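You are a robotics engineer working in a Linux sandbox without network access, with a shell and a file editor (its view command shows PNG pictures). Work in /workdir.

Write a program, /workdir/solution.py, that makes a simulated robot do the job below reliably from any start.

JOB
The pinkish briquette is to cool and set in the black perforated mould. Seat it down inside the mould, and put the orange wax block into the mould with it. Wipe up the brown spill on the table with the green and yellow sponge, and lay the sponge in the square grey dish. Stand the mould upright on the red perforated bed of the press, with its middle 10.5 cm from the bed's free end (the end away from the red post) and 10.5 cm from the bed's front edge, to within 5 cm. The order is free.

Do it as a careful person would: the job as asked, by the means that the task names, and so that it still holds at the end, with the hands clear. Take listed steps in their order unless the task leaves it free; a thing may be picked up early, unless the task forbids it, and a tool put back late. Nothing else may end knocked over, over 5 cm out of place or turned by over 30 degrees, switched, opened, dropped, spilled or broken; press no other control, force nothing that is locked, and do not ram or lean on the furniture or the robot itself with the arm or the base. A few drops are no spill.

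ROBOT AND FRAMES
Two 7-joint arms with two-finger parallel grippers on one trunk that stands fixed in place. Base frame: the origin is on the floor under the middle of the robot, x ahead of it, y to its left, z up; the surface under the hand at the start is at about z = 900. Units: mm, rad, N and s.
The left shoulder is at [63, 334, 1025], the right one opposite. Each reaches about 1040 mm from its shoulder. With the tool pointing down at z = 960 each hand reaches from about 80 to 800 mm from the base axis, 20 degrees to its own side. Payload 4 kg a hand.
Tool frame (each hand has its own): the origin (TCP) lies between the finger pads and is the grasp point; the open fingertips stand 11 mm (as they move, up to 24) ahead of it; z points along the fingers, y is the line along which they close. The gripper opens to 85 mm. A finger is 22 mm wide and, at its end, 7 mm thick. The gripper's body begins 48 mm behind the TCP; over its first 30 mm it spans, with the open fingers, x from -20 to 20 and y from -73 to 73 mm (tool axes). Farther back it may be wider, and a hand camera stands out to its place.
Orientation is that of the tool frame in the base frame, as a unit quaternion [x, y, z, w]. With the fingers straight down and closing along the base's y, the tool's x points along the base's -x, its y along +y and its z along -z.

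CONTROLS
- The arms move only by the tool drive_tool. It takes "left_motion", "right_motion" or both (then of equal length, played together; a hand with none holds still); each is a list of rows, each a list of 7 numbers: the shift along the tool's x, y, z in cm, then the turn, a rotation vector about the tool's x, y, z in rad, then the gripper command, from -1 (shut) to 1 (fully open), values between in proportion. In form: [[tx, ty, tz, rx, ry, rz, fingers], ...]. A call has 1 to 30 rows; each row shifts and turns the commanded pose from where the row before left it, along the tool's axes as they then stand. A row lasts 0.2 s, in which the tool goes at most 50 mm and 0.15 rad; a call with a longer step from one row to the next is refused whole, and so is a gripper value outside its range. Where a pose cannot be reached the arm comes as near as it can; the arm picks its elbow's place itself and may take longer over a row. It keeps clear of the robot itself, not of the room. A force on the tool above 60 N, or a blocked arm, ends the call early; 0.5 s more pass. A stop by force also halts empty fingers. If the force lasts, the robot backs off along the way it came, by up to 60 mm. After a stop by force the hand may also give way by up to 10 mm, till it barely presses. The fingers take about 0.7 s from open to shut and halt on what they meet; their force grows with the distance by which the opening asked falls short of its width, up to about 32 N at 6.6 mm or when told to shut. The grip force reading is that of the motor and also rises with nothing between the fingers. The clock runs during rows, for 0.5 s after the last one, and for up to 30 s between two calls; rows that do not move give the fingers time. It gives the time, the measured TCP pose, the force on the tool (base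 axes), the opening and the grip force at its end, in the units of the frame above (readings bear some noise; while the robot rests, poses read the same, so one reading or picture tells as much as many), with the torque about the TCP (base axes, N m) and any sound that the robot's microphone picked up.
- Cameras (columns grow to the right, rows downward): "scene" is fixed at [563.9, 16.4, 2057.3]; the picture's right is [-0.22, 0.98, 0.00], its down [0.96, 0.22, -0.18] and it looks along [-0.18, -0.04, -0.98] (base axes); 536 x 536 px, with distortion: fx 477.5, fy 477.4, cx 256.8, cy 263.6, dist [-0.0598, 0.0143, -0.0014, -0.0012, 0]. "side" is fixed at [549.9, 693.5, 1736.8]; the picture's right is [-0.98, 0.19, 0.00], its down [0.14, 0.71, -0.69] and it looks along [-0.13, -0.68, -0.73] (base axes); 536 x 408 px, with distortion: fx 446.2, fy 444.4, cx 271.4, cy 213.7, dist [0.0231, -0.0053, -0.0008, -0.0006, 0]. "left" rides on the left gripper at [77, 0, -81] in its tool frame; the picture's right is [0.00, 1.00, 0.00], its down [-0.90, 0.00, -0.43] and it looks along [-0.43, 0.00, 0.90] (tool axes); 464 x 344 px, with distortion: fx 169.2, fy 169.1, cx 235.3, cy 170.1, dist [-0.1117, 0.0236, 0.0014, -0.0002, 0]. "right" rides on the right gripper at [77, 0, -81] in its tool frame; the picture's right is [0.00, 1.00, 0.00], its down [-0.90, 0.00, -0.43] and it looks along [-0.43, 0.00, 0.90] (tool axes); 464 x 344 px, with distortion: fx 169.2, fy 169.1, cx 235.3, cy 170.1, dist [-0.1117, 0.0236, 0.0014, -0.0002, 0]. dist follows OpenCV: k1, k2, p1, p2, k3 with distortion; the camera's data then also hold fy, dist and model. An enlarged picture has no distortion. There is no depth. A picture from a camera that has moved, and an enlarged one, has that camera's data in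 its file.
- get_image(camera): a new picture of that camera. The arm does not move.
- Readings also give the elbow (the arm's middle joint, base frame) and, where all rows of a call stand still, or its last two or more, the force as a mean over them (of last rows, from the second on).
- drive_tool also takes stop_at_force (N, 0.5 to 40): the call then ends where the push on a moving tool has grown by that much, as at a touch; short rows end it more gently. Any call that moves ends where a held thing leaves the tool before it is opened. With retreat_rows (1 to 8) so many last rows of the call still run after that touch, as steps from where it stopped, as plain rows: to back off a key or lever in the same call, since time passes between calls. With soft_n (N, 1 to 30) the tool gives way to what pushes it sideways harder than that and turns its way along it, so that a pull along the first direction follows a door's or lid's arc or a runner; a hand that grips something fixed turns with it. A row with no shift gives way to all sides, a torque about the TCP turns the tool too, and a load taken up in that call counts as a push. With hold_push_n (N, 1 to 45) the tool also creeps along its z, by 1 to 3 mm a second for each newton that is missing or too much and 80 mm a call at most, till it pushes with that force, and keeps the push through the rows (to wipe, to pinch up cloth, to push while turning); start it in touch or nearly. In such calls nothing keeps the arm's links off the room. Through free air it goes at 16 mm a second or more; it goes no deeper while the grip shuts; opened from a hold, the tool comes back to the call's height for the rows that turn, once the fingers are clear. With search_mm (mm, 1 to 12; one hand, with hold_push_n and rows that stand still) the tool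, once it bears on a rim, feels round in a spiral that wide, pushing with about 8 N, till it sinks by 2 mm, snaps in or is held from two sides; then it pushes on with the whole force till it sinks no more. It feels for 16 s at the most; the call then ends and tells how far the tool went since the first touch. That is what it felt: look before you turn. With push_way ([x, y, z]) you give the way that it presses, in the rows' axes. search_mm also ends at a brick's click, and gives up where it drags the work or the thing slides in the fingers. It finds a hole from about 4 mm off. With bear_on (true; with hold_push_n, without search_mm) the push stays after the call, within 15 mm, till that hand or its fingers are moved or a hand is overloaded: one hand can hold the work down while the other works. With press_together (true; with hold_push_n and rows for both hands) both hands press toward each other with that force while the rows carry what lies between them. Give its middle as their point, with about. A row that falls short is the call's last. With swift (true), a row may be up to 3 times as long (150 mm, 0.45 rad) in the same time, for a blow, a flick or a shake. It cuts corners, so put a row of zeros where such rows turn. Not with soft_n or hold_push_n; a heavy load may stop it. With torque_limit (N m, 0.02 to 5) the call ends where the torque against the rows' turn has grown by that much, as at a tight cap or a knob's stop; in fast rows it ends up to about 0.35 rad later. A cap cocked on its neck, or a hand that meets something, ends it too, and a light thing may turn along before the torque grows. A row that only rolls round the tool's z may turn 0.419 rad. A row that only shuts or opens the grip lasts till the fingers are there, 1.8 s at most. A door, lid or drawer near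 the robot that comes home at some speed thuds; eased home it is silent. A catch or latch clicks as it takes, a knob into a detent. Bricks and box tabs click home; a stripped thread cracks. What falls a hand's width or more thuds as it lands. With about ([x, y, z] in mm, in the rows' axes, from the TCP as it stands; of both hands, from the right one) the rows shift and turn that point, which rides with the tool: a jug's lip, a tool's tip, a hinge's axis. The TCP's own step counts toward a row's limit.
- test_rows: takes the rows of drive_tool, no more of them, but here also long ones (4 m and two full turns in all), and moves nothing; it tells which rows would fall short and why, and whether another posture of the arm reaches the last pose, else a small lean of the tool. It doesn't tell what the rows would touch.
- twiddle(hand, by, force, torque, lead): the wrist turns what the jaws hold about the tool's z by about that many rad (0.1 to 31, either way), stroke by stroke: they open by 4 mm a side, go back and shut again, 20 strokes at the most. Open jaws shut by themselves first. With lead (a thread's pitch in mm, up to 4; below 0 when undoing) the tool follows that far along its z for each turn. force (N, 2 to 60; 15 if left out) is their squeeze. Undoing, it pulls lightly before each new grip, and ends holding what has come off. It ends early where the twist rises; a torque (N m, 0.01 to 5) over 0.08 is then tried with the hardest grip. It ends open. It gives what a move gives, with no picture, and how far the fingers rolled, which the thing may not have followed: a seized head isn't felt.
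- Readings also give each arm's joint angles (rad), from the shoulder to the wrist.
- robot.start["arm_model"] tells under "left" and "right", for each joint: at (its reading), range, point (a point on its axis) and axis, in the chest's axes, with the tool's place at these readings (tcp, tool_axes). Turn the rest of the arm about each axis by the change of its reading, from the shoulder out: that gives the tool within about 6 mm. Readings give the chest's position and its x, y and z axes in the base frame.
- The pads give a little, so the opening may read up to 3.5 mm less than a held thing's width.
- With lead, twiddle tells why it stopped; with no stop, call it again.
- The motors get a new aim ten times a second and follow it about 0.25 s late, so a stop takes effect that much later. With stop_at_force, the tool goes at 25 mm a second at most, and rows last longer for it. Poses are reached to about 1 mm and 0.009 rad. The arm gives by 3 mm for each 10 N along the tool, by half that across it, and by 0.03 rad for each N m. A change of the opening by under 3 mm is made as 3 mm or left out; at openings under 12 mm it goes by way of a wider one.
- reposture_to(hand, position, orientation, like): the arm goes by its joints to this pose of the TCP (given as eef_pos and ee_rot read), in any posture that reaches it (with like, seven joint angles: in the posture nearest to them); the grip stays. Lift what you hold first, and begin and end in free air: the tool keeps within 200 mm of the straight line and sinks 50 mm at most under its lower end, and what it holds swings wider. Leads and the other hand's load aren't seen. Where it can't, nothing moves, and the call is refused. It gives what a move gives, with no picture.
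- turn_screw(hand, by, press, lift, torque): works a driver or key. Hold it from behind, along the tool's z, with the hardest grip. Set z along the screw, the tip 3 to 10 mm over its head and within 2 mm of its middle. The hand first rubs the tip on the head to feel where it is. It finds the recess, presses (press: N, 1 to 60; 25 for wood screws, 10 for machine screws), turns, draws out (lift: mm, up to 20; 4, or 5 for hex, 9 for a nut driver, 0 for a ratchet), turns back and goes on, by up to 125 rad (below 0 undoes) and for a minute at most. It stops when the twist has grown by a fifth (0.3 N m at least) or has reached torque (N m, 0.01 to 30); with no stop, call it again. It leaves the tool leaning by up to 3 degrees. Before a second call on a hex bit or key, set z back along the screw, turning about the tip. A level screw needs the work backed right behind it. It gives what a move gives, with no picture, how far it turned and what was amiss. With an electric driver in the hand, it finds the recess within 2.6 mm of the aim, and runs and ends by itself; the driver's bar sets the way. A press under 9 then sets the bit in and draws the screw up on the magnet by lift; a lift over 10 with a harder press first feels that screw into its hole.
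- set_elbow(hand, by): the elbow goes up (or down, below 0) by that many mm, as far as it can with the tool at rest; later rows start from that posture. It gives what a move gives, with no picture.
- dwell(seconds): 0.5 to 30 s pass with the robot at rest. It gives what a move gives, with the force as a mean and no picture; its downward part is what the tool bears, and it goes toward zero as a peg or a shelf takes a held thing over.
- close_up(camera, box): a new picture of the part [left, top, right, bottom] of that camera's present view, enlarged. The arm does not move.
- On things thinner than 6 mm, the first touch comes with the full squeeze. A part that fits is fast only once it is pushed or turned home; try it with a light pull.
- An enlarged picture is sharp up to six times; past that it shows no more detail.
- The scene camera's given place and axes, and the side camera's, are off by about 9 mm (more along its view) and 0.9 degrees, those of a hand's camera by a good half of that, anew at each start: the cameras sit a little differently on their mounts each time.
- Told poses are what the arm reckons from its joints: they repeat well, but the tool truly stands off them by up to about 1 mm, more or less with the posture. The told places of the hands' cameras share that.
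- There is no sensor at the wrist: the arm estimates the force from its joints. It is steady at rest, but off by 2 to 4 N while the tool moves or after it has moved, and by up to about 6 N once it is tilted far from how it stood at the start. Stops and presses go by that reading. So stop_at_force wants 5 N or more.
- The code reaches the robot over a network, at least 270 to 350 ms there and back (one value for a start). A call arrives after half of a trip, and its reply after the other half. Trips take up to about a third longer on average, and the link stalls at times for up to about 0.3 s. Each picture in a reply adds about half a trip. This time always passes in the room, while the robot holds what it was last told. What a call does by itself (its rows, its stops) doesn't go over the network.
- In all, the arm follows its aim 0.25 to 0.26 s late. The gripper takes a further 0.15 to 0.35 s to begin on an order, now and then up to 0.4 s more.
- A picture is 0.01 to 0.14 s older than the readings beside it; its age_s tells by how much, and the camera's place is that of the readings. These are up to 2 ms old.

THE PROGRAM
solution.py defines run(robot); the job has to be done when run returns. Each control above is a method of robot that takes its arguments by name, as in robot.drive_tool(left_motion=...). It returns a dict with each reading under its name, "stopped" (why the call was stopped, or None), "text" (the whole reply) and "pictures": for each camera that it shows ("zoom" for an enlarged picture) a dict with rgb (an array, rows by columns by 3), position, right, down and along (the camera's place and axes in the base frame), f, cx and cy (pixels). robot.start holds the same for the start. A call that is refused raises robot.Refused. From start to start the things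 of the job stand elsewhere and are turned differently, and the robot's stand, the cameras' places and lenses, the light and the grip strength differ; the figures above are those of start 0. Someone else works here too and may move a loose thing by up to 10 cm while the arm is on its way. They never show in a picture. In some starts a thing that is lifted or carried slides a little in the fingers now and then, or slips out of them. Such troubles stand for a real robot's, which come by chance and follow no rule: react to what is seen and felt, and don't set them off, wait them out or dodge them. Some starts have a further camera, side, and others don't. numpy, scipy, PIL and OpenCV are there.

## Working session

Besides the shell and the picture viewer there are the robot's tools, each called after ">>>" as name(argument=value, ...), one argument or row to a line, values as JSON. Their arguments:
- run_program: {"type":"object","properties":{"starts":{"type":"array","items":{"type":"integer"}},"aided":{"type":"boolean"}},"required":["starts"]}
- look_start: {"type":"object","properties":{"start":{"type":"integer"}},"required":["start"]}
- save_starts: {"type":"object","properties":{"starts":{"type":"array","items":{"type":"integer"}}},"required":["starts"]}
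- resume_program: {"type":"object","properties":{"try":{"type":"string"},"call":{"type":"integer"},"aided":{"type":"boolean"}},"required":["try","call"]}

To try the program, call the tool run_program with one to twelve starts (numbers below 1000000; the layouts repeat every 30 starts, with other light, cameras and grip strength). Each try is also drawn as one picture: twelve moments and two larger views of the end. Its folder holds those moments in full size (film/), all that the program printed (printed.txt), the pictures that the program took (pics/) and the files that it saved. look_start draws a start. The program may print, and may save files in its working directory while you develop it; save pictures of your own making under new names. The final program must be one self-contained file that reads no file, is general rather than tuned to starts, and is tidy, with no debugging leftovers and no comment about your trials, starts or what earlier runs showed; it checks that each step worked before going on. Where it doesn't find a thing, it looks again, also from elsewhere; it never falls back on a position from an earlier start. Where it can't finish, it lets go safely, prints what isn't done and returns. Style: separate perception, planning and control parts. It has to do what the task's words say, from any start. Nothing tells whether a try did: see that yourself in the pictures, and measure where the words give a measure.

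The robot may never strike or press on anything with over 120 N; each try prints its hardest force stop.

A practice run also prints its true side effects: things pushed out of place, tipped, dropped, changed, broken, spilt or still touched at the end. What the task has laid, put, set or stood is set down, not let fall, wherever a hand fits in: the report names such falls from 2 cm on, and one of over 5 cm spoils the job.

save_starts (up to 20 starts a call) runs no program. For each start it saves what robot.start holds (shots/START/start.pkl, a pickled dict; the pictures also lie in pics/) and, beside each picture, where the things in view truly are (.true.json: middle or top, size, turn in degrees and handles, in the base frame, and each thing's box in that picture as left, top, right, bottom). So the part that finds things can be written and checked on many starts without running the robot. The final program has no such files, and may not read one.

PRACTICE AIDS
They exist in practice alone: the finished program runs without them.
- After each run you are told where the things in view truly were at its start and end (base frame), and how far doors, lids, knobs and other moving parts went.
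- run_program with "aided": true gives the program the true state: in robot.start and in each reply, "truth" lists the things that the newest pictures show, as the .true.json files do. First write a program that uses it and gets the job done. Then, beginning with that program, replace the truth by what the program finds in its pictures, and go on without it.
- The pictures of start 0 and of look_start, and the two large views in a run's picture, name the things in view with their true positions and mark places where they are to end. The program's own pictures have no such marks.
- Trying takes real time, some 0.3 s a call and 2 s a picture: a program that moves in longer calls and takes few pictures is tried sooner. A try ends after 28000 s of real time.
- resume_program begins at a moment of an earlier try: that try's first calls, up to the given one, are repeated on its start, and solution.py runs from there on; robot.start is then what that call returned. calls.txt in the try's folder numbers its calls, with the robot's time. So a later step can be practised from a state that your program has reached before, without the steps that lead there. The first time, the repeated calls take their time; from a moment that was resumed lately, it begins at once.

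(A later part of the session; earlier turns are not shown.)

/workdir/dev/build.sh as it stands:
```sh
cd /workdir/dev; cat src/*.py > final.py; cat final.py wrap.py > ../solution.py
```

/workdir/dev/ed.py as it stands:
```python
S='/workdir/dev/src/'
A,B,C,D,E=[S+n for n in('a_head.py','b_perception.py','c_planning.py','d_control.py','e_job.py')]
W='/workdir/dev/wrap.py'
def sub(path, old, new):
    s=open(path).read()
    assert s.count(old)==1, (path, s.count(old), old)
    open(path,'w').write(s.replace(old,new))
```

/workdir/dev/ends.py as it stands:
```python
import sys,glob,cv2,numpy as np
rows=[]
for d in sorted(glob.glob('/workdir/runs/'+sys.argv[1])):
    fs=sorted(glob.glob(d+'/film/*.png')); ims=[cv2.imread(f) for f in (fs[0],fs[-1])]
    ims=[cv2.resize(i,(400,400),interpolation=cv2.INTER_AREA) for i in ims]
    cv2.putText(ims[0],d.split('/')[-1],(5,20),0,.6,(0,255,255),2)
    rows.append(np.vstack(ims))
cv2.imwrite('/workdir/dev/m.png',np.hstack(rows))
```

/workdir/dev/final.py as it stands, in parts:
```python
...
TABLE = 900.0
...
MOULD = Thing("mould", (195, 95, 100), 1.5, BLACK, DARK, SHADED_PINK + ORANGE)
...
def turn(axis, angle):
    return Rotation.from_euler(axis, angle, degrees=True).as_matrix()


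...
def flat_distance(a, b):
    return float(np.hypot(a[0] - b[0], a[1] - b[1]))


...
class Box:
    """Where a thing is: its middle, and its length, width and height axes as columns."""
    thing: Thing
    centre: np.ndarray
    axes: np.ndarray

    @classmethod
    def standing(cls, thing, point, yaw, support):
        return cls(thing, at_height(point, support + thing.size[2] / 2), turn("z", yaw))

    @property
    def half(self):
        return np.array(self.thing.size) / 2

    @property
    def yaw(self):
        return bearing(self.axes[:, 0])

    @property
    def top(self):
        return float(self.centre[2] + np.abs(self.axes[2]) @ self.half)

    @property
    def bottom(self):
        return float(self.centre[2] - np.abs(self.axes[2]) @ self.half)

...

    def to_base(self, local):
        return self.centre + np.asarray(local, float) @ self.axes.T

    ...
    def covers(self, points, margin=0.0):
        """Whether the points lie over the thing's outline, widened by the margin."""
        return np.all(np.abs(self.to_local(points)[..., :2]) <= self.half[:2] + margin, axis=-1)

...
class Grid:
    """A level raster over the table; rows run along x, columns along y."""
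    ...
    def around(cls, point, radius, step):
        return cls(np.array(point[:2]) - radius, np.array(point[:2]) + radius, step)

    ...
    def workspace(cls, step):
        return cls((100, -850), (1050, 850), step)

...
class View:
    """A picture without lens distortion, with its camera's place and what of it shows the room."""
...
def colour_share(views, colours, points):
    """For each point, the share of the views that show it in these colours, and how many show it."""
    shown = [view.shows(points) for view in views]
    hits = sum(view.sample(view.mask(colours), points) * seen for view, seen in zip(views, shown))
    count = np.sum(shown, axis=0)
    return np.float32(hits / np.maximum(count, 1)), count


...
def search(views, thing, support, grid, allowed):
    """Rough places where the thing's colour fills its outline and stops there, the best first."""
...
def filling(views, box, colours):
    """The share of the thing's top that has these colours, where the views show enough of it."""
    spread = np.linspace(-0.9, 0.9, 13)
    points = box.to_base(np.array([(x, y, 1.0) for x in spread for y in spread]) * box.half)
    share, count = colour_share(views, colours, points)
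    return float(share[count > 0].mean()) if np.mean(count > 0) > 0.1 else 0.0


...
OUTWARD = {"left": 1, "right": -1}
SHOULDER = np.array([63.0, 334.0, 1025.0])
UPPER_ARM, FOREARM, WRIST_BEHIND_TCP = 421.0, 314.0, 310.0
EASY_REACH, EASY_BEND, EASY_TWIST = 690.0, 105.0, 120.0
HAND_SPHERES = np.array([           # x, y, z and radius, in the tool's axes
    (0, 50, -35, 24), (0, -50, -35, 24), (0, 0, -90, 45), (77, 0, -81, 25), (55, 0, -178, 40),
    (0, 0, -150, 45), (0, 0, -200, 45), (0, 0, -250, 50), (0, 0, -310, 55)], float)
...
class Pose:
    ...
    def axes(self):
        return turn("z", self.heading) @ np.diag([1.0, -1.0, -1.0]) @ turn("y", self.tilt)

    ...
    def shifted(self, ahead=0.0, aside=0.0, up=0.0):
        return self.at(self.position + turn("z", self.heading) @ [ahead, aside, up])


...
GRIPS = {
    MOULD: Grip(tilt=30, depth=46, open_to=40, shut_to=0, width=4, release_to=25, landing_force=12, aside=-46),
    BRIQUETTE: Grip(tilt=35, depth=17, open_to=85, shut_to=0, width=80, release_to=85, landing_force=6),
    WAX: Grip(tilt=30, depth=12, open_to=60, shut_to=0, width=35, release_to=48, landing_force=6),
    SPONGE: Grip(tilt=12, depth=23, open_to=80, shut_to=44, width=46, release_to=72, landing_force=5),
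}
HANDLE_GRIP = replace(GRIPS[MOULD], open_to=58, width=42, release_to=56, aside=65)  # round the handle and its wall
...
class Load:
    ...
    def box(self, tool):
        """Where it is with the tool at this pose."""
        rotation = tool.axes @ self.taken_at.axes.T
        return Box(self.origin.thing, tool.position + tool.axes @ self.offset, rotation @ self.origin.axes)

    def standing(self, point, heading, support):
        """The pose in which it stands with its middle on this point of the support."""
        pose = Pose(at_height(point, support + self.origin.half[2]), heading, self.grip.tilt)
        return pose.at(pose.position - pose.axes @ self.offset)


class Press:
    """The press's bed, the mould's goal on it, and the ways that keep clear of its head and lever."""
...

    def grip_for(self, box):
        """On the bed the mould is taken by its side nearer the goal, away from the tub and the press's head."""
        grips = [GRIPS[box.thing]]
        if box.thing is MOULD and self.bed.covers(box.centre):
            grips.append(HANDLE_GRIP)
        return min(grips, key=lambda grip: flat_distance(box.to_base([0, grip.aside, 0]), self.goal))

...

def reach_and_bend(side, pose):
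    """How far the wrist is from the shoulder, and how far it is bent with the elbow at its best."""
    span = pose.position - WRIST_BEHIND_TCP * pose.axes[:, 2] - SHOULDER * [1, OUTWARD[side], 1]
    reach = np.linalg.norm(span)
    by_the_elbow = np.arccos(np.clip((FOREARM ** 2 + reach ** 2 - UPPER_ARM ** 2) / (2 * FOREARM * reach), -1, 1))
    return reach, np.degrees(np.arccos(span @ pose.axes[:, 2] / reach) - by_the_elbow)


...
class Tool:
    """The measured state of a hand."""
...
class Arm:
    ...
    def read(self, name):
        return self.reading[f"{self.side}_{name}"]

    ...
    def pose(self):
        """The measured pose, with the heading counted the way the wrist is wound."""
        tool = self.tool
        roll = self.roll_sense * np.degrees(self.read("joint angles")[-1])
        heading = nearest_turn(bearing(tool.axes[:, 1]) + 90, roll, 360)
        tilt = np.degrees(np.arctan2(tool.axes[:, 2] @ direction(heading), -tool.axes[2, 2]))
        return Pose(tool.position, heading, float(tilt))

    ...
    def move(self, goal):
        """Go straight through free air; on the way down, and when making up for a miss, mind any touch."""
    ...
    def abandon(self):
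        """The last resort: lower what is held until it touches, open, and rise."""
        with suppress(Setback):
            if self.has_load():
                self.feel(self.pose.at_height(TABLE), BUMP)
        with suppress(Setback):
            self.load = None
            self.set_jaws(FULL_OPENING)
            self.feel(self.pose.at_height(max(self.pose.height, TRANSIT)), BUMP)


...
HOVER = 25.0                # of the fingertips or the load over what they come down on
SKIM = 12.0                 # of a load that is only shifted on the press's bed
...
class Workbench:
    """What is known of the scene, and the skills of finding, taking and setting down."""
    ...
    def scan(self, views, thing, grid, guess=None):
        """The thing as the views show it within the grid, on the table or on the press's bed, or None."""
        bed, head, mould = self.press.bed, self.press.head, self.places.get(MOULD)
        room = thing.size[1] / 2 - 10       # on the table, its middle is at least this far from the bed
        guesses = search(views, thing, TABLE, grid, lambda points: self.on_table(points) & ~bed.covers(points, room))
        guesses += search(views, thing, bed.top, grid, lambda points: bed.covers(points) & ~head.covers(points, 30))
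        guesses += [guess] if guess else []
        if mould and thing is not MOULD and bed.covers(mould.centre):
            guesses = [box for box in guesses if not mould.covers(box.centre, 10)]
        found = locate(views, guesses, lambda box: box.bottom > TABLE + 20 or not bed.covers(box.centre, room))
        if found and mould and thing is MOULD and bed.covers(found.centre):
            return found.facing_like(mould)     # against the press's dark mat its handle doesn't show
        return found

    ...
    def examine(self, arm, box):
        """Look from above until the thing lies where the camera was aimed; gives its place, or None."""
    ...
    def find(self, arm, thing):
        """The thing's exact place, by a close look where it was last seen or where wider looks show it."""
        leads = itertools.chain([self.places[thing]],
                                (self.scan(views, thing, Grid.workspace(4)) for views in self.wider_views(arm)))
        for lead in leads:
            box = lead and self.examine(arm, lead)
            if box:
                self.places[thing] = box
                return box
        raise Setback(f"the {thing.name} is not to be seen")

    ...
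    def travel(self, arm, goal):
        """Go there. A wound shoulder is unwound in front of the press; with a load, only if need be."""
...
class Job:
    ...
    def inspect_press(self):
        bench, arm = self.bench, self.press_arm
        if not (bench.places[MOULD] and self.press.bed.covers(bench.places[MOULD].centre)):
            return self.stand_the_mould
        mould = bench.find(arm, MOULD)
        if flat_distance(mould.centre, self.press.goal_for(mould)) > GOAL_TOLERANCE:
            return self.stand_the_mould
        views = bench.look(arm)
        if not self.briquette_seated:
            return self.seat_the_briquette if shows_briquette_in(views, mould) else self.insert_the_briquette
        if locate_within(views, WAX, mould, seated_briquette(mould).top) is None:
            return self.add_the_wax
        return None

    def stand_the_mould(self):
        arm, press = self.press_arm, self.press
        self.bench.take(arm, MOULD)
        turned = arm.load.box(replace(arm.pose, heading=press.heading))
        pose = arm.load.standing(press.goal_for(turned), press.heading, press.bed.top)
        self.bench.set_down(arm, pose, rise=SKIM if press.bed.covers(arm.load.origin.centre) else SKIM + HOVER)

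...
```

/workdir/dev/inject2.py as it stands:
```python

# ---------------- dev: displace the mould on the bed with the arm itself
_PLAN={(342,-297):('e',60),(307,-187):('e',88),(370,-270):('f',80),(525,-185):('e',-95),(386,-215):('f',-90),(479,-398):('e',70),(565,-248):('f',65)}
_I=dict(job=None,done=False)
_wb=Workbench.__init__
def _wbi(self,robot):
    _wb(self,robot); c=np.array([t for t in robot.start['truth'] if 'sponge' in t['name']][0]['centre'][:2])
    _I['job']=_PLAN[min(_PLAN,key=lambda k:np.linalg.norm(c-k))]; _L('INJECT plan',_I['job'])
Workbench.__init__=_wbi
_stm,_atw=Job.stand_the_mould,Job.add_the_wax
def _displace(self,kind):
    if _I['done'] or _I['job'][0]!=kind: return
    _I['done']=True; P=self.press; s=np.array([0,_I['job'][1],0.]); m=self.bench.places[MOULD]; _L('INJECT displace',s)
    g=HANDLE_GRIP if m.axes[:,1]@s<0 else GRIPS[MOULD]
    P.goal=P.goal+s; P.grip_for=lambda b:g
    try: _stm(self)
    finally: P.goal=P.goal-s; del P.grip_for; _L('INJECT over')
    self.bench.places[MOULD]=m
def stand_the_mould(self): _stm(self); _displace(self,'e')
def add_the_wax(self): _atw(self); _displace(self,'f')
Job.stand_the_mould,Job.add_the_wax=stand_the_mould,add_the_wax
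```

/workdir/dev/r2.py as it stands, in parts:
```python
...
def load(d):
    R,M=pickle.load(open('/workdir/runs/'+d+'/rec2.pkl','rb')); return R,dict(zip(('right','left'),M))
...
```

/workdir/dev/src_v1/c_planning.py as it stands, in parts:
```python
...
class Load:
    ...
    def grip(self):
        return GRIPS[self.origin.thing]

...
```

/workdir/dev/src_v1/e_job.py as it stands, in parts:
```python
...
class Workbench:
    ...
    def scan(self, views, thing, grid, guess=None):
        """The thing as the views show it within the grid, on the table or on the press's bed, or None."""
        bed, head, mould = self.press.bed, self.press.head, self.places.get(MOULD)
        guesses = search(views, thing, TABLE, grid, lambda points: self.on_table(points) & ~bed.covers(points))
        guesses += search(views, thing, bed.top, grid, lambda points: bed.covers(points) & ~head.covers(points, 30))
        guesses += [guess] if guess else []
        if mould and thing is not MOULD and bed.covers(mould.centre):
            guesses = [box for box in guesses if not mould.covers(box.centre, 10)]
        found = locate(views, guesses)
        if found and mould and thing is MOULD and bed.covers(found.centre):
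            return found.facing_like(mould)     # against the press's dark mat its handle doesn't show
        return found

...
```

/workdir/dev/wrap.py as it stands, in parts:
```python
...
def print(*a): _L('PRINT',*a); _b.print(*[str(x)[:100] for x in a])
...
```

View /workdir/runs/039_start111/film.png

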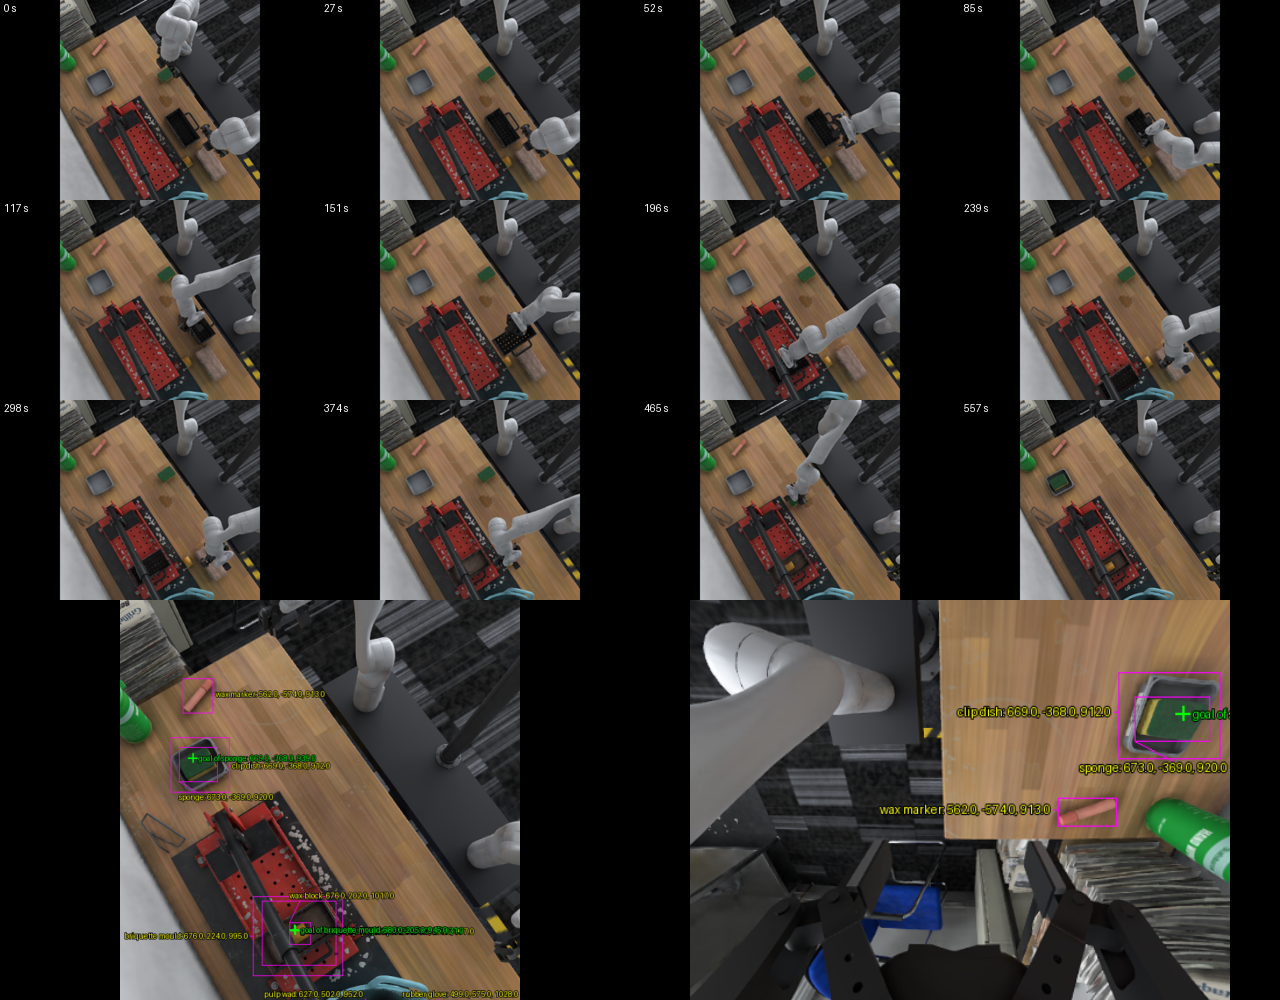

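```bash
cd /workdir/dev; python3 - <<'EOF'
from ed import *
sub(A,'''    def to_base(self, local):
''','''    @property
    def top_points(self):
        """Points spread over its top, short of the edges."""
        spread = np.linspace(-0.9, 0.9, 13)
        return self.to_base(np.array([(x, y, 1.0) for x in spread for y in spread]) * self.half)

    def to_base(self, local):
''')
sub(B,'''    spread = np.linspace(-0.9, 0.9, 13)
    points = box.to_base(np.array([(x, y, 1.0) for x in spread for y in spread]) * box.half)
    share, count = colour_share(views, colours, points)
''','''    share, count = colour_share(views, colours, box.top_points)
''')
sub(E,'''        room = thing.size[1] / 2 - 10       # on the table, its middle is at least this far from the bed
        guesses = search(views, thing, TABLE, grid, lambda points: self.on_table(points) & ~bed.covers(points, room))
''','''        guesses = search(views, thing, TABLE, grid, lambda points: self.on_table(points) & ~bed.covers(points))
''')
sub(E,'''lambda box: box.bottom > TABLE + 20 or not bed.covers(box.centre, room))''','''self.press.leaves_room_for)''')
sub(C,'''    def grip_for(self, box):
''','''    def leaves_room_for(self, box):
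        """Whether the box stands on the bed or clear of it."""
        return box.bottom > TABLE + 20 or not self.bed.covers(box.top_points, -5).any()

    def bears_mould(self, box):
        return box.thing is MOULD and bool(self.bed.covers(box.centre))

    def grip_for(self, box):
''')
sub(C,'''        grips = [GRIPS[box.thing]]
        if box.thing is MOULD and self.bed.covers(box.centre):
            grips.append(HANDLE_GRIP)
''','''        grips = [GRIPS[MOULD], HANDLE_GRIP] if self.bears_mould(box) else [GRIPS[box.thing]]
''')
sub(C,'''EASY_REACH, EASY_BEND, EASY_TWIST = 690.0, 105.0, 120.0
''','''EASY_REACH, EASY_BEND, EASY_TWIST = 690.0, 105.0, 120.0
WORKING_RADIUS = 900.0              # about the shoulder, on the level
''')
sub(C,'''def reach_and_bend(side, pose):
    """How far the wrist is from the shoulder, and how far it is bent with the elbow at its best."""
    span = pose.position - WRIST_BEHIND_TCP * pose.axes[:, 2] - SHOULDER * [1, OUTWARD[side], 1]
''','''def shoulder(side):
    return SHOULDER * [1, OUTWARD[side], 1]


def within_reach(side, box):
    return flat_distance(box.centre, shoulder(side)) < WORKING_RADIUS


def reach_and_bend(side, pose):
    """How far the wrist is from the shoulder, and how far it is bent with the elbow at its best."""
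    span = pose.position - WRIST_BEHIND_TCP * pose.axes[:, 2] - shoulder(side)
''')
sub(E,'''            box = lead and self.examine(arm, lead)
''','''            box = lead and within_reach(arm.side, lead) and self.examine(arm, lead)
''')
sub(E,'''        with suppress(Setback):
            with suppress(OutOfReach):
                arm.move(arm.pose.shifted(up=HOVER))
            self.travel(arm, arm.load.taken_at.shifted(up=arm.load.grip.depth + HOVER))
''','''        if not self.press.bears_mould(arm.load.origin):     # filled, it would swing in the jaws
            with suppress(Setback):
                with suppress(OutOfReach):
                    arm.move(arm.pose.shifted(up=HOVER))
                self.travel(arm, arm.load.taken_at.shifted(up=arm.load.grip.depth + HOVER))
''')
sub(E,'''        if mould and thing is not MOULD and bed.covers(mould.centre):
''','''        if mould and thing is not MOULD and self.press.bears_mould(mould):
''')
sub(E,'''        if found and mould and thing is MOULD and bed.covers(found.centre):
''','''        if found and mould and self.press.bears_mould(found):
''')
sub(E,'''        if not (bench.places[MOULD] and self.press.bed.covers(bench.places[MOULD].centre)):
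''','''        if not (bench.places[MOULD] and self.press.bears_mould(bench.places[MOULD])):
''')
sub(E,'''rise=SKIM if press.bed.covers(arm.load.origin.centre) else SKIM + HOVER)''','''rise=SKIM if press.bears_mould(arm.load.origin) else SKIM + HOVER)''')
EOF
sh build.sh; awk 'length>120' final.py; diff <(cat src_bak4/*.py) final.py; cat t30.py | head -40; cat rec.py
```

```text
121a122,127
>     @property
>     def top_points(self):
>         """Points spread over its top, short of the edges."""
>         spread = np.linspace(-0.9, 0.9, 13)
>         return self.to_base(np.array([(x, y, 1.0) for x in spread for y in spread]) * self.half)
> 
471,473c477
<     spread = np.linspace(-0.9, 0.9, 13)
<     points = box.to_base(np.array([(x, y, 1.0) for x in spread for y in spread]) * box.half)
<     share, count = colour_share(views, colours, points)
---
>     share, count = colour_share(views, colours, box.top_points)
527c531
< def locate(views, guesses):
---
> def locate(views, guesses, possible=lambda box: True):
529c533,534
<     box, score = max((refine(views, guess) for guess in guesses), key=lambda item: item[1], default=(None, 0))
---
>     fits = [refine(views, guess) for guess in guesses]
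>     box, score = max((item for item in fits if possible(item[0])), key=lambda item: item[1], default=(None, 0))
635a641
> WORKING_RADIUS = 900.0              # about the shoulder, on the level
732a739,745
>     def leaves_room_for(self, box):
>         """Whether the box stands on the bed or clear of it."""
>         return box.bottom > TABLE + 20 or not self.bed.covers(box.top_points, -5).any()
> 
>     def bears_mould(self, box):
>         return box.thing is MOULD and bool(self.bed.covers(box.centre))
> 
735,737c748
<         grips = [GRIPS[box.thing]]
<         if box.thing is MOULD and self.bed.covers(box.centre):
<             grips.append(HANDLE_GRIP)
---
>         grips = [GRIPS[MOULD], HANDLE_GRIP] if self.bears_mould(box) else [GRIPS[box.thing]]
799a811,818
> def shoulder(side):
>     return SHOULDER * [1, OUTWARD[side], 1]
> 
> 
> def within_reach(side, box):
>     return flat_distance(box.centre, shoulder(side)) < WORKING_RADIUS
> 
> 
802c821
<     span = pose.position - WRIST_BEHIND_TCP * pose.axes[:, 2] - SHOULDER * [1, OUTWARD[side], 1]
---
>     span = pose.position - WRIST_BEHIND_TCP * pose.axes[:, 2] - shoulder(side)
1064c1083
<         if mould and thing is not MOULD and bed.covers(mould.centre):
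---
>         if mould and thing is not MOULD and self.press.bears_mould(mould):
1066,1067c1085,1086
<         found = locate(views, guesses)
<         if found and mould and thing is MOULD and bed.covers(found.centre):
---
>         found = locate(views, guesses, self.press.leaves_room_for)
>         if found and mould and self.press.bears_mould(found):
1101c1120
<             box = lead and self.examine(arm, lead)
---
>             box = lead and within_reach(arm.side, lead) and self.examine(arm, lead)
1204,1207c1223,1227
<         with suppress(Setback):
<             with suppress(OutOfReach):
<                 arm.move(arm.pose.shifted(up=HOVER))
<             self.travel(arm, arm.load.taken_at.shifted(up=arm.load.grip.depth + HOVER))
---
>         if not self.press.bears_mould(arm.load.origin):     # filled, it would swing in the jaws
>             with suppress(Setback):
>                 with suppress(OutOfReach):
>                     arm.move(arm.pose.shifted(up=HOVER))
>                 self.travel(arm, arm.load.taken_at.shifted(up=arm.load.grip.depth + HOVER))
1241c1261
<         if not (bench.places[MOULD] and self.press.bed.covers(bench.places[MOULD].centre)):
---
>         if not (bench.places[MOULD] and self.press.bears_mould(bench.places[MOULD])):
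1258c1278
<         self.bench.set_down(arm, pose, rise=SKIM if press.bed.covers(arm.load.origin.centre) else SKIM + HOVER)
---
>         self.bench.set_down(arm, pose, rise=SKIM if press.bears_mould(arm.load.origin) else SKIM + HOVER)
import re,glob,numpy as np
import final as F, final_bak3 as O
seen=set()
for f in sorted(glob.glob('/workdir/runs/03[012]_*/log.txt')):
    log=open(f).read()
    def get(nm,th,M):
        m=re.search(r'< examine %s [a-z ]+\[\s*([-\d.]+)\s+([-\d.]+)\s+[\d.]+\s*\] yaw ([-\d.]+)'%nm,log); return M.Box.standing(getattr(M,th),(float(m[1]),float(m[2])),float(m[3]),900)
    m=re.search(r'SURVEY bed press bed \[\s*([-\d.]+)\s+([-\d.]+)\s+[\d.]+\s*\] yaw ([-\d.]+)',log); t=re.search(r'tub \[\s*([-\d.]+)\s+([-\d.]+)',log); row=[]
    things=(('mould','MOULD','left'),('briquette','BRIQUETTE','left'),('wax block','WAX','left'),('sponge','SPONGE','right'))
    for i,(nm,th,side) in enumerate(things):
        hs=[]
        for M in(O,F):
            P=M.Press(M.Box.standing(M.BED,(float(m[1]),float(m[2])),float(m[3]),900))
            oth=[get(a,b,M) for a,b,_ in things[i+1:]]+[get('dish','DISH',M),P.head,M.Tub(np.array([float(t[1]),float(t[2]),1085]))]; b=get(nm,th,M)
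            if i: oth.append(M.Box.standing(M.MOULD,P.goal,P.heading,945))
            hs.append(M.choose_heading(side,b,None,oth))
        row.append('%s %4.0f%s'%(nm[:3],hs[0],'      ' if abs(hs[0]-hs[1])<1 else '->%4.0f'%hs[1]))
    print(f.split('/')[-2],*row)
import pickle,glob,numpy as np
np.set_printoptions(precision=1, suppress=True, linewidth=170)
def recs(pat='runs/01[01]_start*'):
    for d in sorted(glob.glob('/workdir/'+pat)):
        yield d.split('/')[-1],pickle.load(open(d+'/rec.pkl','rb'))
def tr(r,name):
    for t in r['truth']:
        if name in t['name']: return t
```

```bash
cd /workdir/dev; cat > t31.py <<'EOF'
import re,glob,pickle,numpy as np
import final as F
np.set_printoptions(precision=1, suppress=True, linewidth=170)
TH={t.name:t for t in (F.MOULD,F.BRIQUETTE,F.WAX,F.SPONGE,F.DISH)}
def press(log):
    m=re.search(r'SURVEY bed press bed \[\s*([-\d.]+)\s+([-\d.]+)\s+[\d.]+\s*\] yaw ([-\d.]+)',log)
    return m and F.Press(F.Box.standing(F.BED,(float(m[1]),float(m[2])),float(m[3]),900))
n=bad=0; gaps=[]; reach=[]
for f in sorted(glob.glob('/workdir/runs/0[23]*/log.txt')):
    log=open(f).read(); P=press(log)
    if not P: continue
    for m in re.finditer(r'(?:< find [a-z ]+?|SURVEY) (mould|briquette|wax block|sponge|dish) \[\s*([-\d.]+)\s+([-\d.]+)\s+([\d.]+)\s*\] yaw ([-\d.]+)(.*)',log):
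        th=TH[m[1]]; b=F.Box(th,np.array([float(m[i]) for i in(2,3,4)]),F.turn('z',float(m[5]))); n+=1
        side='right' if th in(F.SPONGE,F.DISH) else 'left'
        reach.append(F.flat_distance(b.centre,F.shoulder(side)))
        if not(P.leaves_room_for(b) and F.within_reach(side,b)): bad+=1; print(f.split('/')[-2],m[0][:120])
print(n,'finds,',bad,'rejected; farthest',sorted(reach)[-3:])
for run,idx in(('039_start111',[20,22]),('038_start51',[17,18]),('038_start82',[29,34])):
    recs,mounts=pickle.load(open(f'/workdir/runs/{run}/rec2.pkl','rb')); P=press(open(f'/workdir/runs/{run}/log.txt').read())
    wb=F.Workbench.__new__(F.Workbench); wb.press=P; wb.places={}; wb.on_table=lambda p:(p[...,0]>250)&(p[...,0]<1000)
    for i in idx:
        r=recs[i]; hand=r['p'] is not None
        v=F.View(r['pic'],F.Tool(r['p'],r['R'],r['open']),*mounts[1]) if hand else F.View(r['pic'])
        b=wb.scan([v],F.MOULD,F.Grid.around(P.goal,240,3) if hand else F.Grid.workspace(4))
        print(run,i,r['cam'],b and (b.centre,round(b.yaw)),[t['centre'] for t in r['truth'] if 'mould' in t['name']])
EOF
python3 t31.py
```

```text
038_start82 < find mould mould [710.1 288.7 950. ] yaw -179.4 ERR [ 12.8  12.  -45. ] -0.4 tilt 0
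1686 finds, 1 rejected; farthest [753.982154961243, 754.077051765932, 754.2353279978338]
039_start111 20 left (array([689.6, 316.1, 995. ]), -180) [[679.0, 312.0, 995.0]]
039_start111 22 scene (array([ 426.1, -731.7,  950. ]), -97) [[678.0, 311.0, 995.0]]
038_start51 17 left None [[673.0, 289.0, 995.0]]
038_start51 18 left (array([673., 310., 995.]), -177) [[673.0, 289.0, 995.0]]
038_start82 29 left None [[723.0, 281.0, 995.0]]
038_start82 34 left (array([724.8, 300.5, 995. ]), -180) [[723.0, 281.0, 995.0]]
```

```bash
cd /workdir/dev; sed -i "s/(386,-215):('f',-90)/(386,-215):('f',-55)/" inject2.py
python3 - <<'EOF'
s=open('inject2.py').read()
s=s.replace("g=HANDLE_GRIP if m.axes[:,1]@s<0 else GRIPS[MOULD]","g=HANDLE_GRIP if (m.axes[:,1]@s<0)!=(kind=='f' and s[1]<0) else GRIPS[MOULD]")
open('inject2.py','w').write(s)
EOF
sh build.sh; cat inject2.py >> ../solution.py; python3 -c "import ast;ast.parse(open('/workdir/solution.py').read())"
```

```text
(no output)
```

>>> run_program(
  starts=[141,146,272],
  aided=true,
)

```text
start 141: the program ran to its end; ended at 559 s after 292 calls; force stops 0; side effects: none; picture: runs/040_start141/film.png
truly, at the start (base frame, mm): wet paper briquette middle [390.0, 370.0, 928.0], turned 0.0 degrees; briquette mould middle [400.0, 130.0, 950.0], turned 0.0 degrees; wax block middle [490.0, 300.0, 911.0], turned -90.0 degrees; sponge middle [307.0, -187.0, 916.0]; clip dish middle [670.0, -368.0, 912.0], turned -93.0 degrees; press loading bed top [680.0, 205.0, 945.0], turned -90.0 degrees; briquette press ram middle [680.0, -45.0, 1092.0], slid to 0.0 (shut -2.0, open 50.0); briquette press lever middle [680.0, 140.0, 1324.0], turned to -0.0 degrees (shut 0.0, open 38.0); rubber glove middle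 [510.0, 563.0, 1028.0], its own corners [[547.0, 617.0, 973.0], [555.0, 519.0, 973.0], [485.0, 530.0, 952.0], [474.0, 608.0, 975.0]], 35% lying open; pulp wad middle [645.0, 505.0, 952.0], turned -83.0 degrees
truly, at the end (base frame, mm): wet paper briquette middle [673.0, 220.0, 977.0], turned -87.0 degrees; briquette mould middle [674.0, 201.0, 995.0], turned 93.0 degrees; wax block middle [674.0, 221.0, 1017.0], turned -177.0 degrees; sponge middle [671.0, -368.0, 920.0]; clip dish middle [670.0, -368.0, 912.0], turned -93.0 degrees; press loading bed top [680.0, 205.0, 945.0], turned -90.0 degrees; rubber glove middle [510.0, 563.0, 1028.0], its own corners [[547.0, 617.0, 973.0], [555.0, 519.0, 973.0], [485.0, 530.0, 952.0], [474.0, 608.0, 975.0]], 35% lying open; rubber glove middle [545.0, 692.0, 1026.0], its own corners [[546.0, 745.0, 979.0], [490.0, 667.0, 981.0], [545.0, 639.0, 959.0], [592.0, 704.0, 942.0]], 32% lying open; wax marker middle [562.0, -574.0, 913.0], turned -158.0 degrees; pulp wad middle [615.0, 600.0, 952.0], turned -54.0 degrees; pulp wad middle [645.0, 505.0, 952.0], turned -83.0 degrees
truly, parts that move: briquette press ram slides from -2 (shut) to 50 (open) mm: 0 at the start, 0 to 0 on the way, 0 at the end; briquette press lever turns from 0 (shut) to 38 (open) degrees: -0 at the start, -0 to -0 on the way, -0 at the end; wipes tub lid turns from 0 (shut) to 120 (open) degrees: -0 at the start, -0 to -0 on the way, -0 at the end

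start 146: the program ran to its end; ended at 643 s after 341 calls; force stops 0; side effects: none; picture: runs/040_start146/film.png
truly, at the start (base frame, mm): wet paper briquette middle [440.0, 320.0, 928.0], turned 0.0 degrees; briquette mould middle [415.0, 76.0, 950.0], turned -169.0 degrees; wax block middle [540.0, 250.0, 911.0], turned -90.0 degrees; sponge middle [386.0, -215.0, 916.0]; clip dish middle [432.0, -418.0, 912.0], turned 93.0 degrees; press loading bed top [730.0, 155.0, 945.0], turned -90.0 degrees; briquette press ram middle [730.0, -95.0, 1092.0], slid to 0.0 (shut -2.0, open 50.0); briquette press lever middle [730.0, 90.0, 1324.0], turned to -0.0 degrees (shut 0.0, open 38.0)
truly, at the end (base frame, mm): wet paper briquette middle [725.0, 153.0, 977.0], turned -90.0 degrees; briquette mould middle [726.0, 176.0, 995.0], turned -90.0 degrees; wax block middle [725.0, 160.0, 1017.0], turned -178.0 degrees; sponge middle [434.0, -419.0, 920.0]; clip dish middle [431.0, -418.0, 912.0], turned 93.0 degrees; press loading bed top [730.0, 155.0, 945.0], turned -90.0 degrees; rubber glove middle [560.0, 513.0, 1028.0], its own corners [[597.0, 567.0, 973.0], [605.0, 469.0, 973.0], [535.0, 480.0, 952.0], [524.0, 558.0, 975.0]], 35% lying open; rubber glove middle [595.0, 642.0, 1026.0], its own corners [[596.0, 695.0, 979.0], [540.0, 617.0, 981.0], [595.0, 589.0, 959.0], [642.0, 654.0, 942.0]], 32% lying open
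truly, parts that move: briquette press ram slides from -2 (shut) to 50 (open) mm: 0 at the start, 0 to 0 on the way, 0 at the end; briquette press lever turns from 0 (shut) to 38 (open) degrees: -0 at the start, -0 to -0 on the way, -0 at the end

start 272: the program ran to its end; ended at 473 s after 265 calls; force stops 0; side effects: none; picture: runs/040_start272/film.png
truly, at the start (base frame, mm): wet paper briquette middle [399.0, 298.0, 928.0], turned -34.0 degrees; briquette mould middle [392.0, 73.0, 950.0], turned -1.0 degrees; wax block middle [590.0, 250.0, 911.0], turned -90.0 degrees; sponge middle [565.0, -248.0, 916.0]; clip dish middle [489.0, -498.0, 912.0], turned -120.0 degrees; press loading bed top [780.0, 155.0, 945.0], turned -90.0 degrees
truly, at the end (base frame, mm): wet paper briquette middle [775.0, 169.0, 977.0], turned -89.0 degrees; briquette mould middle [774.0, 152.0, 995.0], turned 91.0 degrees; wax block middle [774.0, 172.0, 1017.0], turned -179.0 degrees; sponge middle [488.0, -498.0, 920.0]; clip dish middle [489.0, -498.0, 912.0], turned -120.0 degrees; press loading bed top [780.0, 155.0, 945.0], turned -90.0 degrees; rubber glove middle [610.0, 513.0, 1028.0], its own corners [[647.0, 567.0, 973.0], [655.0, 469.0, 973.0], [585.0, 480.0, 952.0], [574.0, 558.0, 975.0]], 35% lying open; rubber glove middle [645.0, 642.0, 1026.0], its own corners [[646.0, 695.0, 979.0], [589.0, 617.0, 981.0], [645.0, 589.0, 959.0], [692.0, 654.0, 942.0]], 32% lying open
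truly, parts that move: briquette press ram slides from -2 (shut) to 50 (open) mm: 0 at the start, 0 to 0 on the way, 0 at the end; briquette press lever turns from 0 (shut) to 38 (open) degrees: -0 at the start, -0 to -0 on the way, -0 at the end; wipes tub lid turns from 0 (shut) to 120 (open) degrees: -0 at the start, -0 to -0 on the way, -0 at the end
```

```bash
cd /workdir; cp dev/final.py solution.py
```

```text
(no output)
```

```bash
cd /workdir; grep -c "INJECT over" runs/040_*/log.txt; cmp dev/final.py solution.py && md5sum solution.py; awk 'length>120' solution.py; python3 - <<'EOF'
import ast,re,collections
s=open('/workdir/solution.py').read(); t=ast.parse(s)
names=[n.name for n in ast.walk(t) if isinstance(n,(ast.FunctionDef,ast.ClassDef))]+[x.id for n in t.body if isinstance(n,ast.Assign) for tg in n.targets for x in ast.walk(tg) if isinstance(x,ast.Name)]
print('unused:',[n for n in set(names) if len(re.findall(r'\b'+n+r'\b',s))<2 and not n.startswith('__')])
print('suspect words:',re.findall(r'truth|pickle|open\(|start \d+|trial|debug|TODO',s), len(s.splitlines()),'lines')
EOF
```

```text
runs/040_start141/log.txt:1
runs/040_start146/log.txt:1
runs/040_start272/log.txt:1
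4ad782205bfb2746cc16e6cc107f32e1  solution.py
unused: []
suspect words: [] 1421 lines
```

>>> run_program(
  starts=[300,303,306,309,312,315],
)

```text
start 300: the program ran to its end; ended at 391 s after 212 calls; force stops 0; side effects: none; picture: runs/041_start300/film.png
truly, at the start (base frame, mm): wet paper briquette middle [287.0, 326.0, 928.0], turned -7.0 degrees; briquette mould middle [401.0, 49.0, 950.0], turned -94.0 degrees; wax block middle [490.0, 250.0, 911.0], turned -90.0 degrees; sponge middle [273.0, -99.0, 916.0]; clip dish middle [516.0, -374.0, 912.0], turned 11.0 degrees; press loading bed top [680.0, 155.0, 945.0], turned -90.0 degrees; briquette press ram middle [680.0, -95.0, 1092.0], slid to 0.0 (shut -2.0, open 50.0); briquette press lever middle [680.0, 90.0, 1324.0], turned to -0.0 degrees (shut 0.0, open 38.0); rubber glove middle [510.0, 513.0, 1028.0], its own corners [[547.0, 567.0, 973.0], [555.0, 469.0, 973.0], [485.0, 480.0, 952.0], [474.0, 558.0, 975.0]], 35% lying open
truly, at the end (base frame, mm): wet paper briquette middle [676.0, 150.0, 977.0], turned -90.0 degrees; briquette mould middle [676.0, 172.0, 995.0], turned -90.0 degrees; wax block middle [680.0, 151.0, 1017.0], turned 180.0 degrees; sponge middle [514.0, -374.0, 920.0]; clip dish middle [516.0, -374.0, 912.0], turned 11.0 degrees; press loading bed top [680.0, 155.0, 945.0], turned -90.0 degrees; rubber glove middle [510.0, 513.0, 1028.0], its own corners [[547.0, 567.0, 973.0], [555.0, 469.0, 973.0], [485.0, 480.0, 952.0], [474.0, 558.0, 975.0]], 35% lying open; pulp wad middle [615.0, 550.0, 952.0], turned -54.0 degrees; wax marker middle [562.0, -624.0, 913.0], turned -158.0 degrees; pulp wad middle [645.0, 455.0, 952.0], turned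 -83.0 degrees
truly, parts that move: briquette press ram slides from -2 (shut) to 50 (open) mm: 0 at the start, 0 to 0 on the way, 0 at the end; briquette press lever turns from 0 (shut) to 38 (open) degrees: -0 at the start, -0 to -0 on the way, -0 at the end; wipes tub lid turns from 0 (shut) to 120 (open) degrees: -0 at the start, -0 to -0 on the way, -0 at the end

start 303: the program ran to its end; ended at 407 s after 218 calls; force stops 0; side effects: none; picture: runs/041_start303/film.png
truly, at the start (base frame, mm): wet paper briquette middle [328.0, 379.0, 928.0], turned 5.0 degrees; briquette mould middle [428.0, 127.0, 950.0], turned -89.0 degrees; wax block middle [540.0, 250.0, 911.0], turned -90.0 degrees; sponge middle [512.0, -272.0, 916.0]; clip dish middle [519.0, -458.0, 912.0], turned 69.0 degrees; press loading bed top [730.0, 155.0, 945.0], turned -90.0 degrees; briquette press ram middle [730.0, -95.0, 1092.0], slid to 0.0 (shut -2.0, open 50.0); briquette press lever middle [730.0, 90.0, 1324.0], turned to -0.0 degrees (shut 0.0, open 38.0); rubber glove middle [560.0, 513.0, 1028.0], its own corners [[597.0, 567.0, 973.0], [605.0, 469.0, 973.0], [535.0, 480.0, 952.0], [524.0, 558.0, 975.0]], 35% lying open
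truly, at the end (base frame, mm): wet paper briquette middle [726.0, 154.0, 977.0], turned 89.0 degrees; briquette mould middle [726.0, 178.0, 995.0], turned -90.0 degrees; wax block middle [728.0, 158.0, 1017.0], turned 180.0 degrees; sponge middle [519.0, -457.0, 920.0]; clip dish middle [519.0, -458.0, 912.0], turned 69.0 degrees; rubber glove middle [560.0, 513.0, 1028.0], its own corners [[597.0, 567.0, 973.0], [605.0, 469.0, 973.0], [535.0, 480.0, 952.0], [524.0, 558.0, 975.0]], 35% lying open; rubber glove middle [595.0, 642.0, 1026.0], its own corners [[596.0, 695.0, 979.0], [539.0, 617.0, 981.0], [595.0, 589.0, 959.0], [642.0, 654.0, 942.0]], 32% lying open
truly, parts that move: briquette press ram slides from -2 (shut) to 50 (open) mm: 0 at the start, 0 to 0 on the way, 0 at the end; briquette press lever turns from 0 (shut) to 38 (open) degrees: -0 at the start, -0 to -0 on the way, -0 at the end; wipes tub lid turns from 0 (shut) to 120 (open) degrees: -0 at the start, -0 to -0 on the way, -0 at the end

start 306: the program ran to its end; ended at 428 s after 226 calls; force stops 0; side effects: none; picture: runs/041_start306/film.png
truly, at the start (base frame, mm): wet paper briquette middle [302.0, 330.0, 928.0], turned -3.0 degrees; briquette mould middle [400.0, 80.0, 950.0], turned 0.0 degrees; wax block middle [490.0, 250.0, 911.0], turned -90.0 degrees; sponge middle [457.0, -270.0, 916.0]; clip dish middle [631.0, -368.0, 912.0], turned 166.0 degrees; press loading bed top [680.0, 155.0, 945.0], turned -90.0 degrees; briquette press ram middle [680.0, -95.0, 1092.0], slid to 0.0 (shut -2.0, open 50.0); briquette press lever middle [680.0, 90.0, 1324.0], turned to -0.0 degrees (shut 0.0, open 38.0); rubber glove middle [510.0, 513.0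, 1028.0], its own corners [[547.0, 567.0, 973.0], [555.0, 469.0, 973.0], [485.0, 480.0, 952.0], [474.0, 558.0, 975.0]], 35% lying open
truly, at the end (base frame, mm): wet paper briquette middle [674.0, 174.0, 977.0], turned -90.0 degrees; briquette mould middle [677.0, 153.0, 995.0], turned 90.0 degrees; wax block middle [678.0, 173.0, 1017.0], turned 179.0 degrees; sponge middle [628.0, -369.0, 920.0]; clip dish middle [631.0, -368.0, 912.0], turned 166.0 degrees; press loading bed top [680.0, 155.0, 945.0], turned -90.0 degrees; rubber glove middle [510.0, 513.0, 1028.0], its own corners [[547.0, 567.0, 973.0], [555.0, 469.0, 973.0], [485.0, 480.0, 952.0], [474.0, 558.0, 975.0]], 35% lying open; rubber glove middle [545.0, 642.0, 1026.0], its own corners [[546.0, 695.0, 979.0], [490.0, 617.0, 981.0], [545.0, 589.0, 959.0], [592.0, 654.0, 942.0]], 32% lying open; pulp wad middle [615.0, 550.0, 952.0], turned -54.0 degrees; wax marker middle [562.0, -624.0, 913.0], turned -158.0 degrees; pulp wad middle [645.0, 455.0, 952.0], turned -83.0 degrees
truly, parts that move: briquette press ram slides from -2 (shut) to 50 (open) mm: 0 at the start, 0 to 0 on the way, 0 at the end; briquette press lever turns from 0 (shut) to 38 (open) degrees: -0 at the start, -0 to -0 on the way, -0 at the end; wipes tub lid turns from 0 (shut) to 120 (open) degrees: -0 at the start, -0 to -0 on the way, -0 at the end

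start 309: the program ran to its end; ended at 474 s after 253 calls; force stops 0; side effects: none; picture: runs/041_start309/film.png
truly, at the start (base frame, mm): wet paper briquette middle [490.0, 320.0, 928.0], turned 0.0 degrees; briquette mould middle [427.0, 57.0, 950.0], turned 5.0 degrees; wax block middle [590.0, 250.0, 911.0], turned -90.0 degrees; sponge middle [403.0, -382.0, 916.0]; clip dish middle [622.0, -355.0, 912.0], turned -20.0 degrees; press loading bed top [780.0, 155.0, 945.0], turned -90.0 degrees
truly, at the end (base frame, mm): wet paper briquette middle [777.0, 172.0, 977.0], turned -90.0 degrees; briquette mould middle [777.0, 153.0, 995.0], turned 90.0 degrees; wax block middle [779.0, 173.0, 1017.0], turned 179.0 degrees; sponge middle [624.0, -356.0, 920.0]; clip dish middle [622.0, -355.0, 912.0], turned -20.0 degrees; press loading bed top [780.0, 155.0, 945.0], turned -90.0 degrees; rubber glove middle [610.0, 513.0, 1028.0], its own corners [[647.0, 567.0, 973.0], [655.0, 469.0, 973.0], [585.0, 480.0, 952.0], [574.0, 558.0, 975.0]], 35% lying open; rubber glove middle [645.0, 642.0, 1026.0], its own corners [[646.0, 695.0, 979.0], [590.0, 617.0, 981.0], [645.0, 589.0, 959.0], [692.0, 654.0, 942.0]], 32% lying open
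truly, parts that move: briquette press ram slides from -2 (shut) to 50 (open) mm: 0 at the start, 0 to 0 on the way, 0 at the end; briquette press lever turns from 0 (shut) to 38 (open) degrees: -0 at the start, -0 to -0 on the way, -0 at the end

start 312: the program ran to its end; ended at 396 s after 215 calls; force stops 0; side effects: none; picture: runs/041_start312/film.png
truly, at the start (base frame, mm): wet paper briquette middle [402.0, 291.0, 928.0], turned -178.0 degrees; briquette mould middle [520.0, 80.0, 950.0], turned -178.0 degrees; wax block middle [590.0, 250.0, 911.0], turned -90.0 degrees; sponge middle [479.0, -398.0, 916.0]; clip dish middle [720.0, -380.0, 912.0], turned -121.0 degrees; press loading bed top [780.0, 155.0, 945.0], turned -90.0 degrees; briquette press ram middle [780.0, -95.0, 1092.0], slid to 0.0 (shut -2.0, open 50.0); briquette press lever middle [780.0, 90.0, 1324.0], turned to -0.0 degrees (shut 0.0, open 38.0)
truly, at the end (base frame, mm): wet paper briquette middle [779.0, 152.0, 977.0], turned 90.0 degrees; briquette mould middle [778.0, 173.0, 995.0], turned -90.0 degrees; wax block middle [780.0, 152.0, 1017.0], turned 180.0 degrees; sponge middle [720.0, -381.0, 920.0]; clip dish middle [720.0, -380.0, 912.0], turned -121.0 degrees; press loading bed top [780.0, 155.0, 945.0], turned -90.0 degrees; rubber glove middle [610.0, 513.0, 1028.0], its own corners [[647.0, 567.0, 973.0], [655.0, 469.0, 973.0], [585.0, 480.0, 952.0], [574.0, 558.0, 975.0]], 35% lying open; rubber glove middle [645.0, 642.0, 1026.0], its own corners [[646.0, 695.0, 979.0], [590.0, 617.0, 981.0], [645.0, 589.0, 959.0], [692.0, 654.0, 942.0]], 32% lying open
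truly, parts that move: briquette press ram slides from -2 (shut) to 50 (open) mm: 0 at the start, 0 to 0 on the way, 0 at the end; briquette press lever turns from 0 (shut) to 38 (open) degrees: -0 at the start, -0 to -0 on the way, -0 at the end; wipes tub lid turns from 0 (shut) to 120 (open) degrees: -0 at the start, -0 to -0 on the way, -0 at the end

start 315: the program ran to its end; ended at 388 s after 212 calls; force stops 0; side effects: none; picture: runs/041_start315/film.png
truly, at the start (base frame, mm): wet paper briquette middle [369.0, 399.0, 928.0], turned -170.0 degrees; briquette mould middle [435.0, 157.0, 950.0], turned 93.0 degrees; wax block middle [540.0, 300.0, 911.0], turned -90.0 degrees; sponge middle [391.0, -287.0, 916.0]; clip dish middle [609.0, -415.0, 912.0], turned -125.0 degrees; press loading bed top [730.0, 205.0, 945.0], turned -90.0 degrees; briquette press ram middle [730.0, -45.0, 1092.0], slid to 0.0 (shut -2.0, open 50.0); briquette press lever middle [730.0, 140.0, 1324.0], turned to -0.0 degrees (shut 0.0, open 38.0)
truly, at the end (base frame, mm): wet paper briquette middle [725.0, 224.0, 977.0], turned -90.0 degrees; briquette mould middle [725.0, 204.0, 995.0], turned 89.0 degrees; wax block middle [725.0, 224.0, 1017.0], turned 179.0 degrees; sponge middle [607.0, -414.0, 920.0]; clip dish middle [609.0, -415.0, 912.0], turned -125.0 degrees; press loading bed top [730.0, 205.0, 945.0], turned -90.0 degrees; rubber glove middle [560.0, 563.0, 1028.0], its own corners [[597.0, 617.0, 973.0], [605.0, 519.0, 973.0], [535.0, 530.0, 952.0], [524.0, 608.0, 975.0]], 35% lying open; rubber glove middle [595.0, 692.0, 1026.0], its own corners [[596.0, 745.0, 979.0], [540.0, 667.0, 981.0], [595.0, 639.0, 959.0],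 [642.0, 704.0, 942.0]], 32% lying open
truly, parts that move: briquette press ram slides from -2 (shut) to 50 (open) mm: 0 at the start, 0 to 0 on the way, 0 at the end; briquette press lever turns from 0 (shut) to 38 (open) degrees: -0 at the start, -0 to -0 on the way, -0 at the end; wipes tub lid turns from 0 (shut) to 120 (open) degrees: -0 at the start, -0 to -0 on the way, -0 at the end
```

```bash
cd /workdir; md5sum solution.py; cat runs/041_*/printed.txt; python3 dev/ends.py '041_*'; ls -la dev/m.png
```

```text
4ad782205bfb2746cc16e6cc107f32e1  solution.py
-rw-r--r-- 1 agent agent 2109249 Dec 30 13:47 dev/m.png
```

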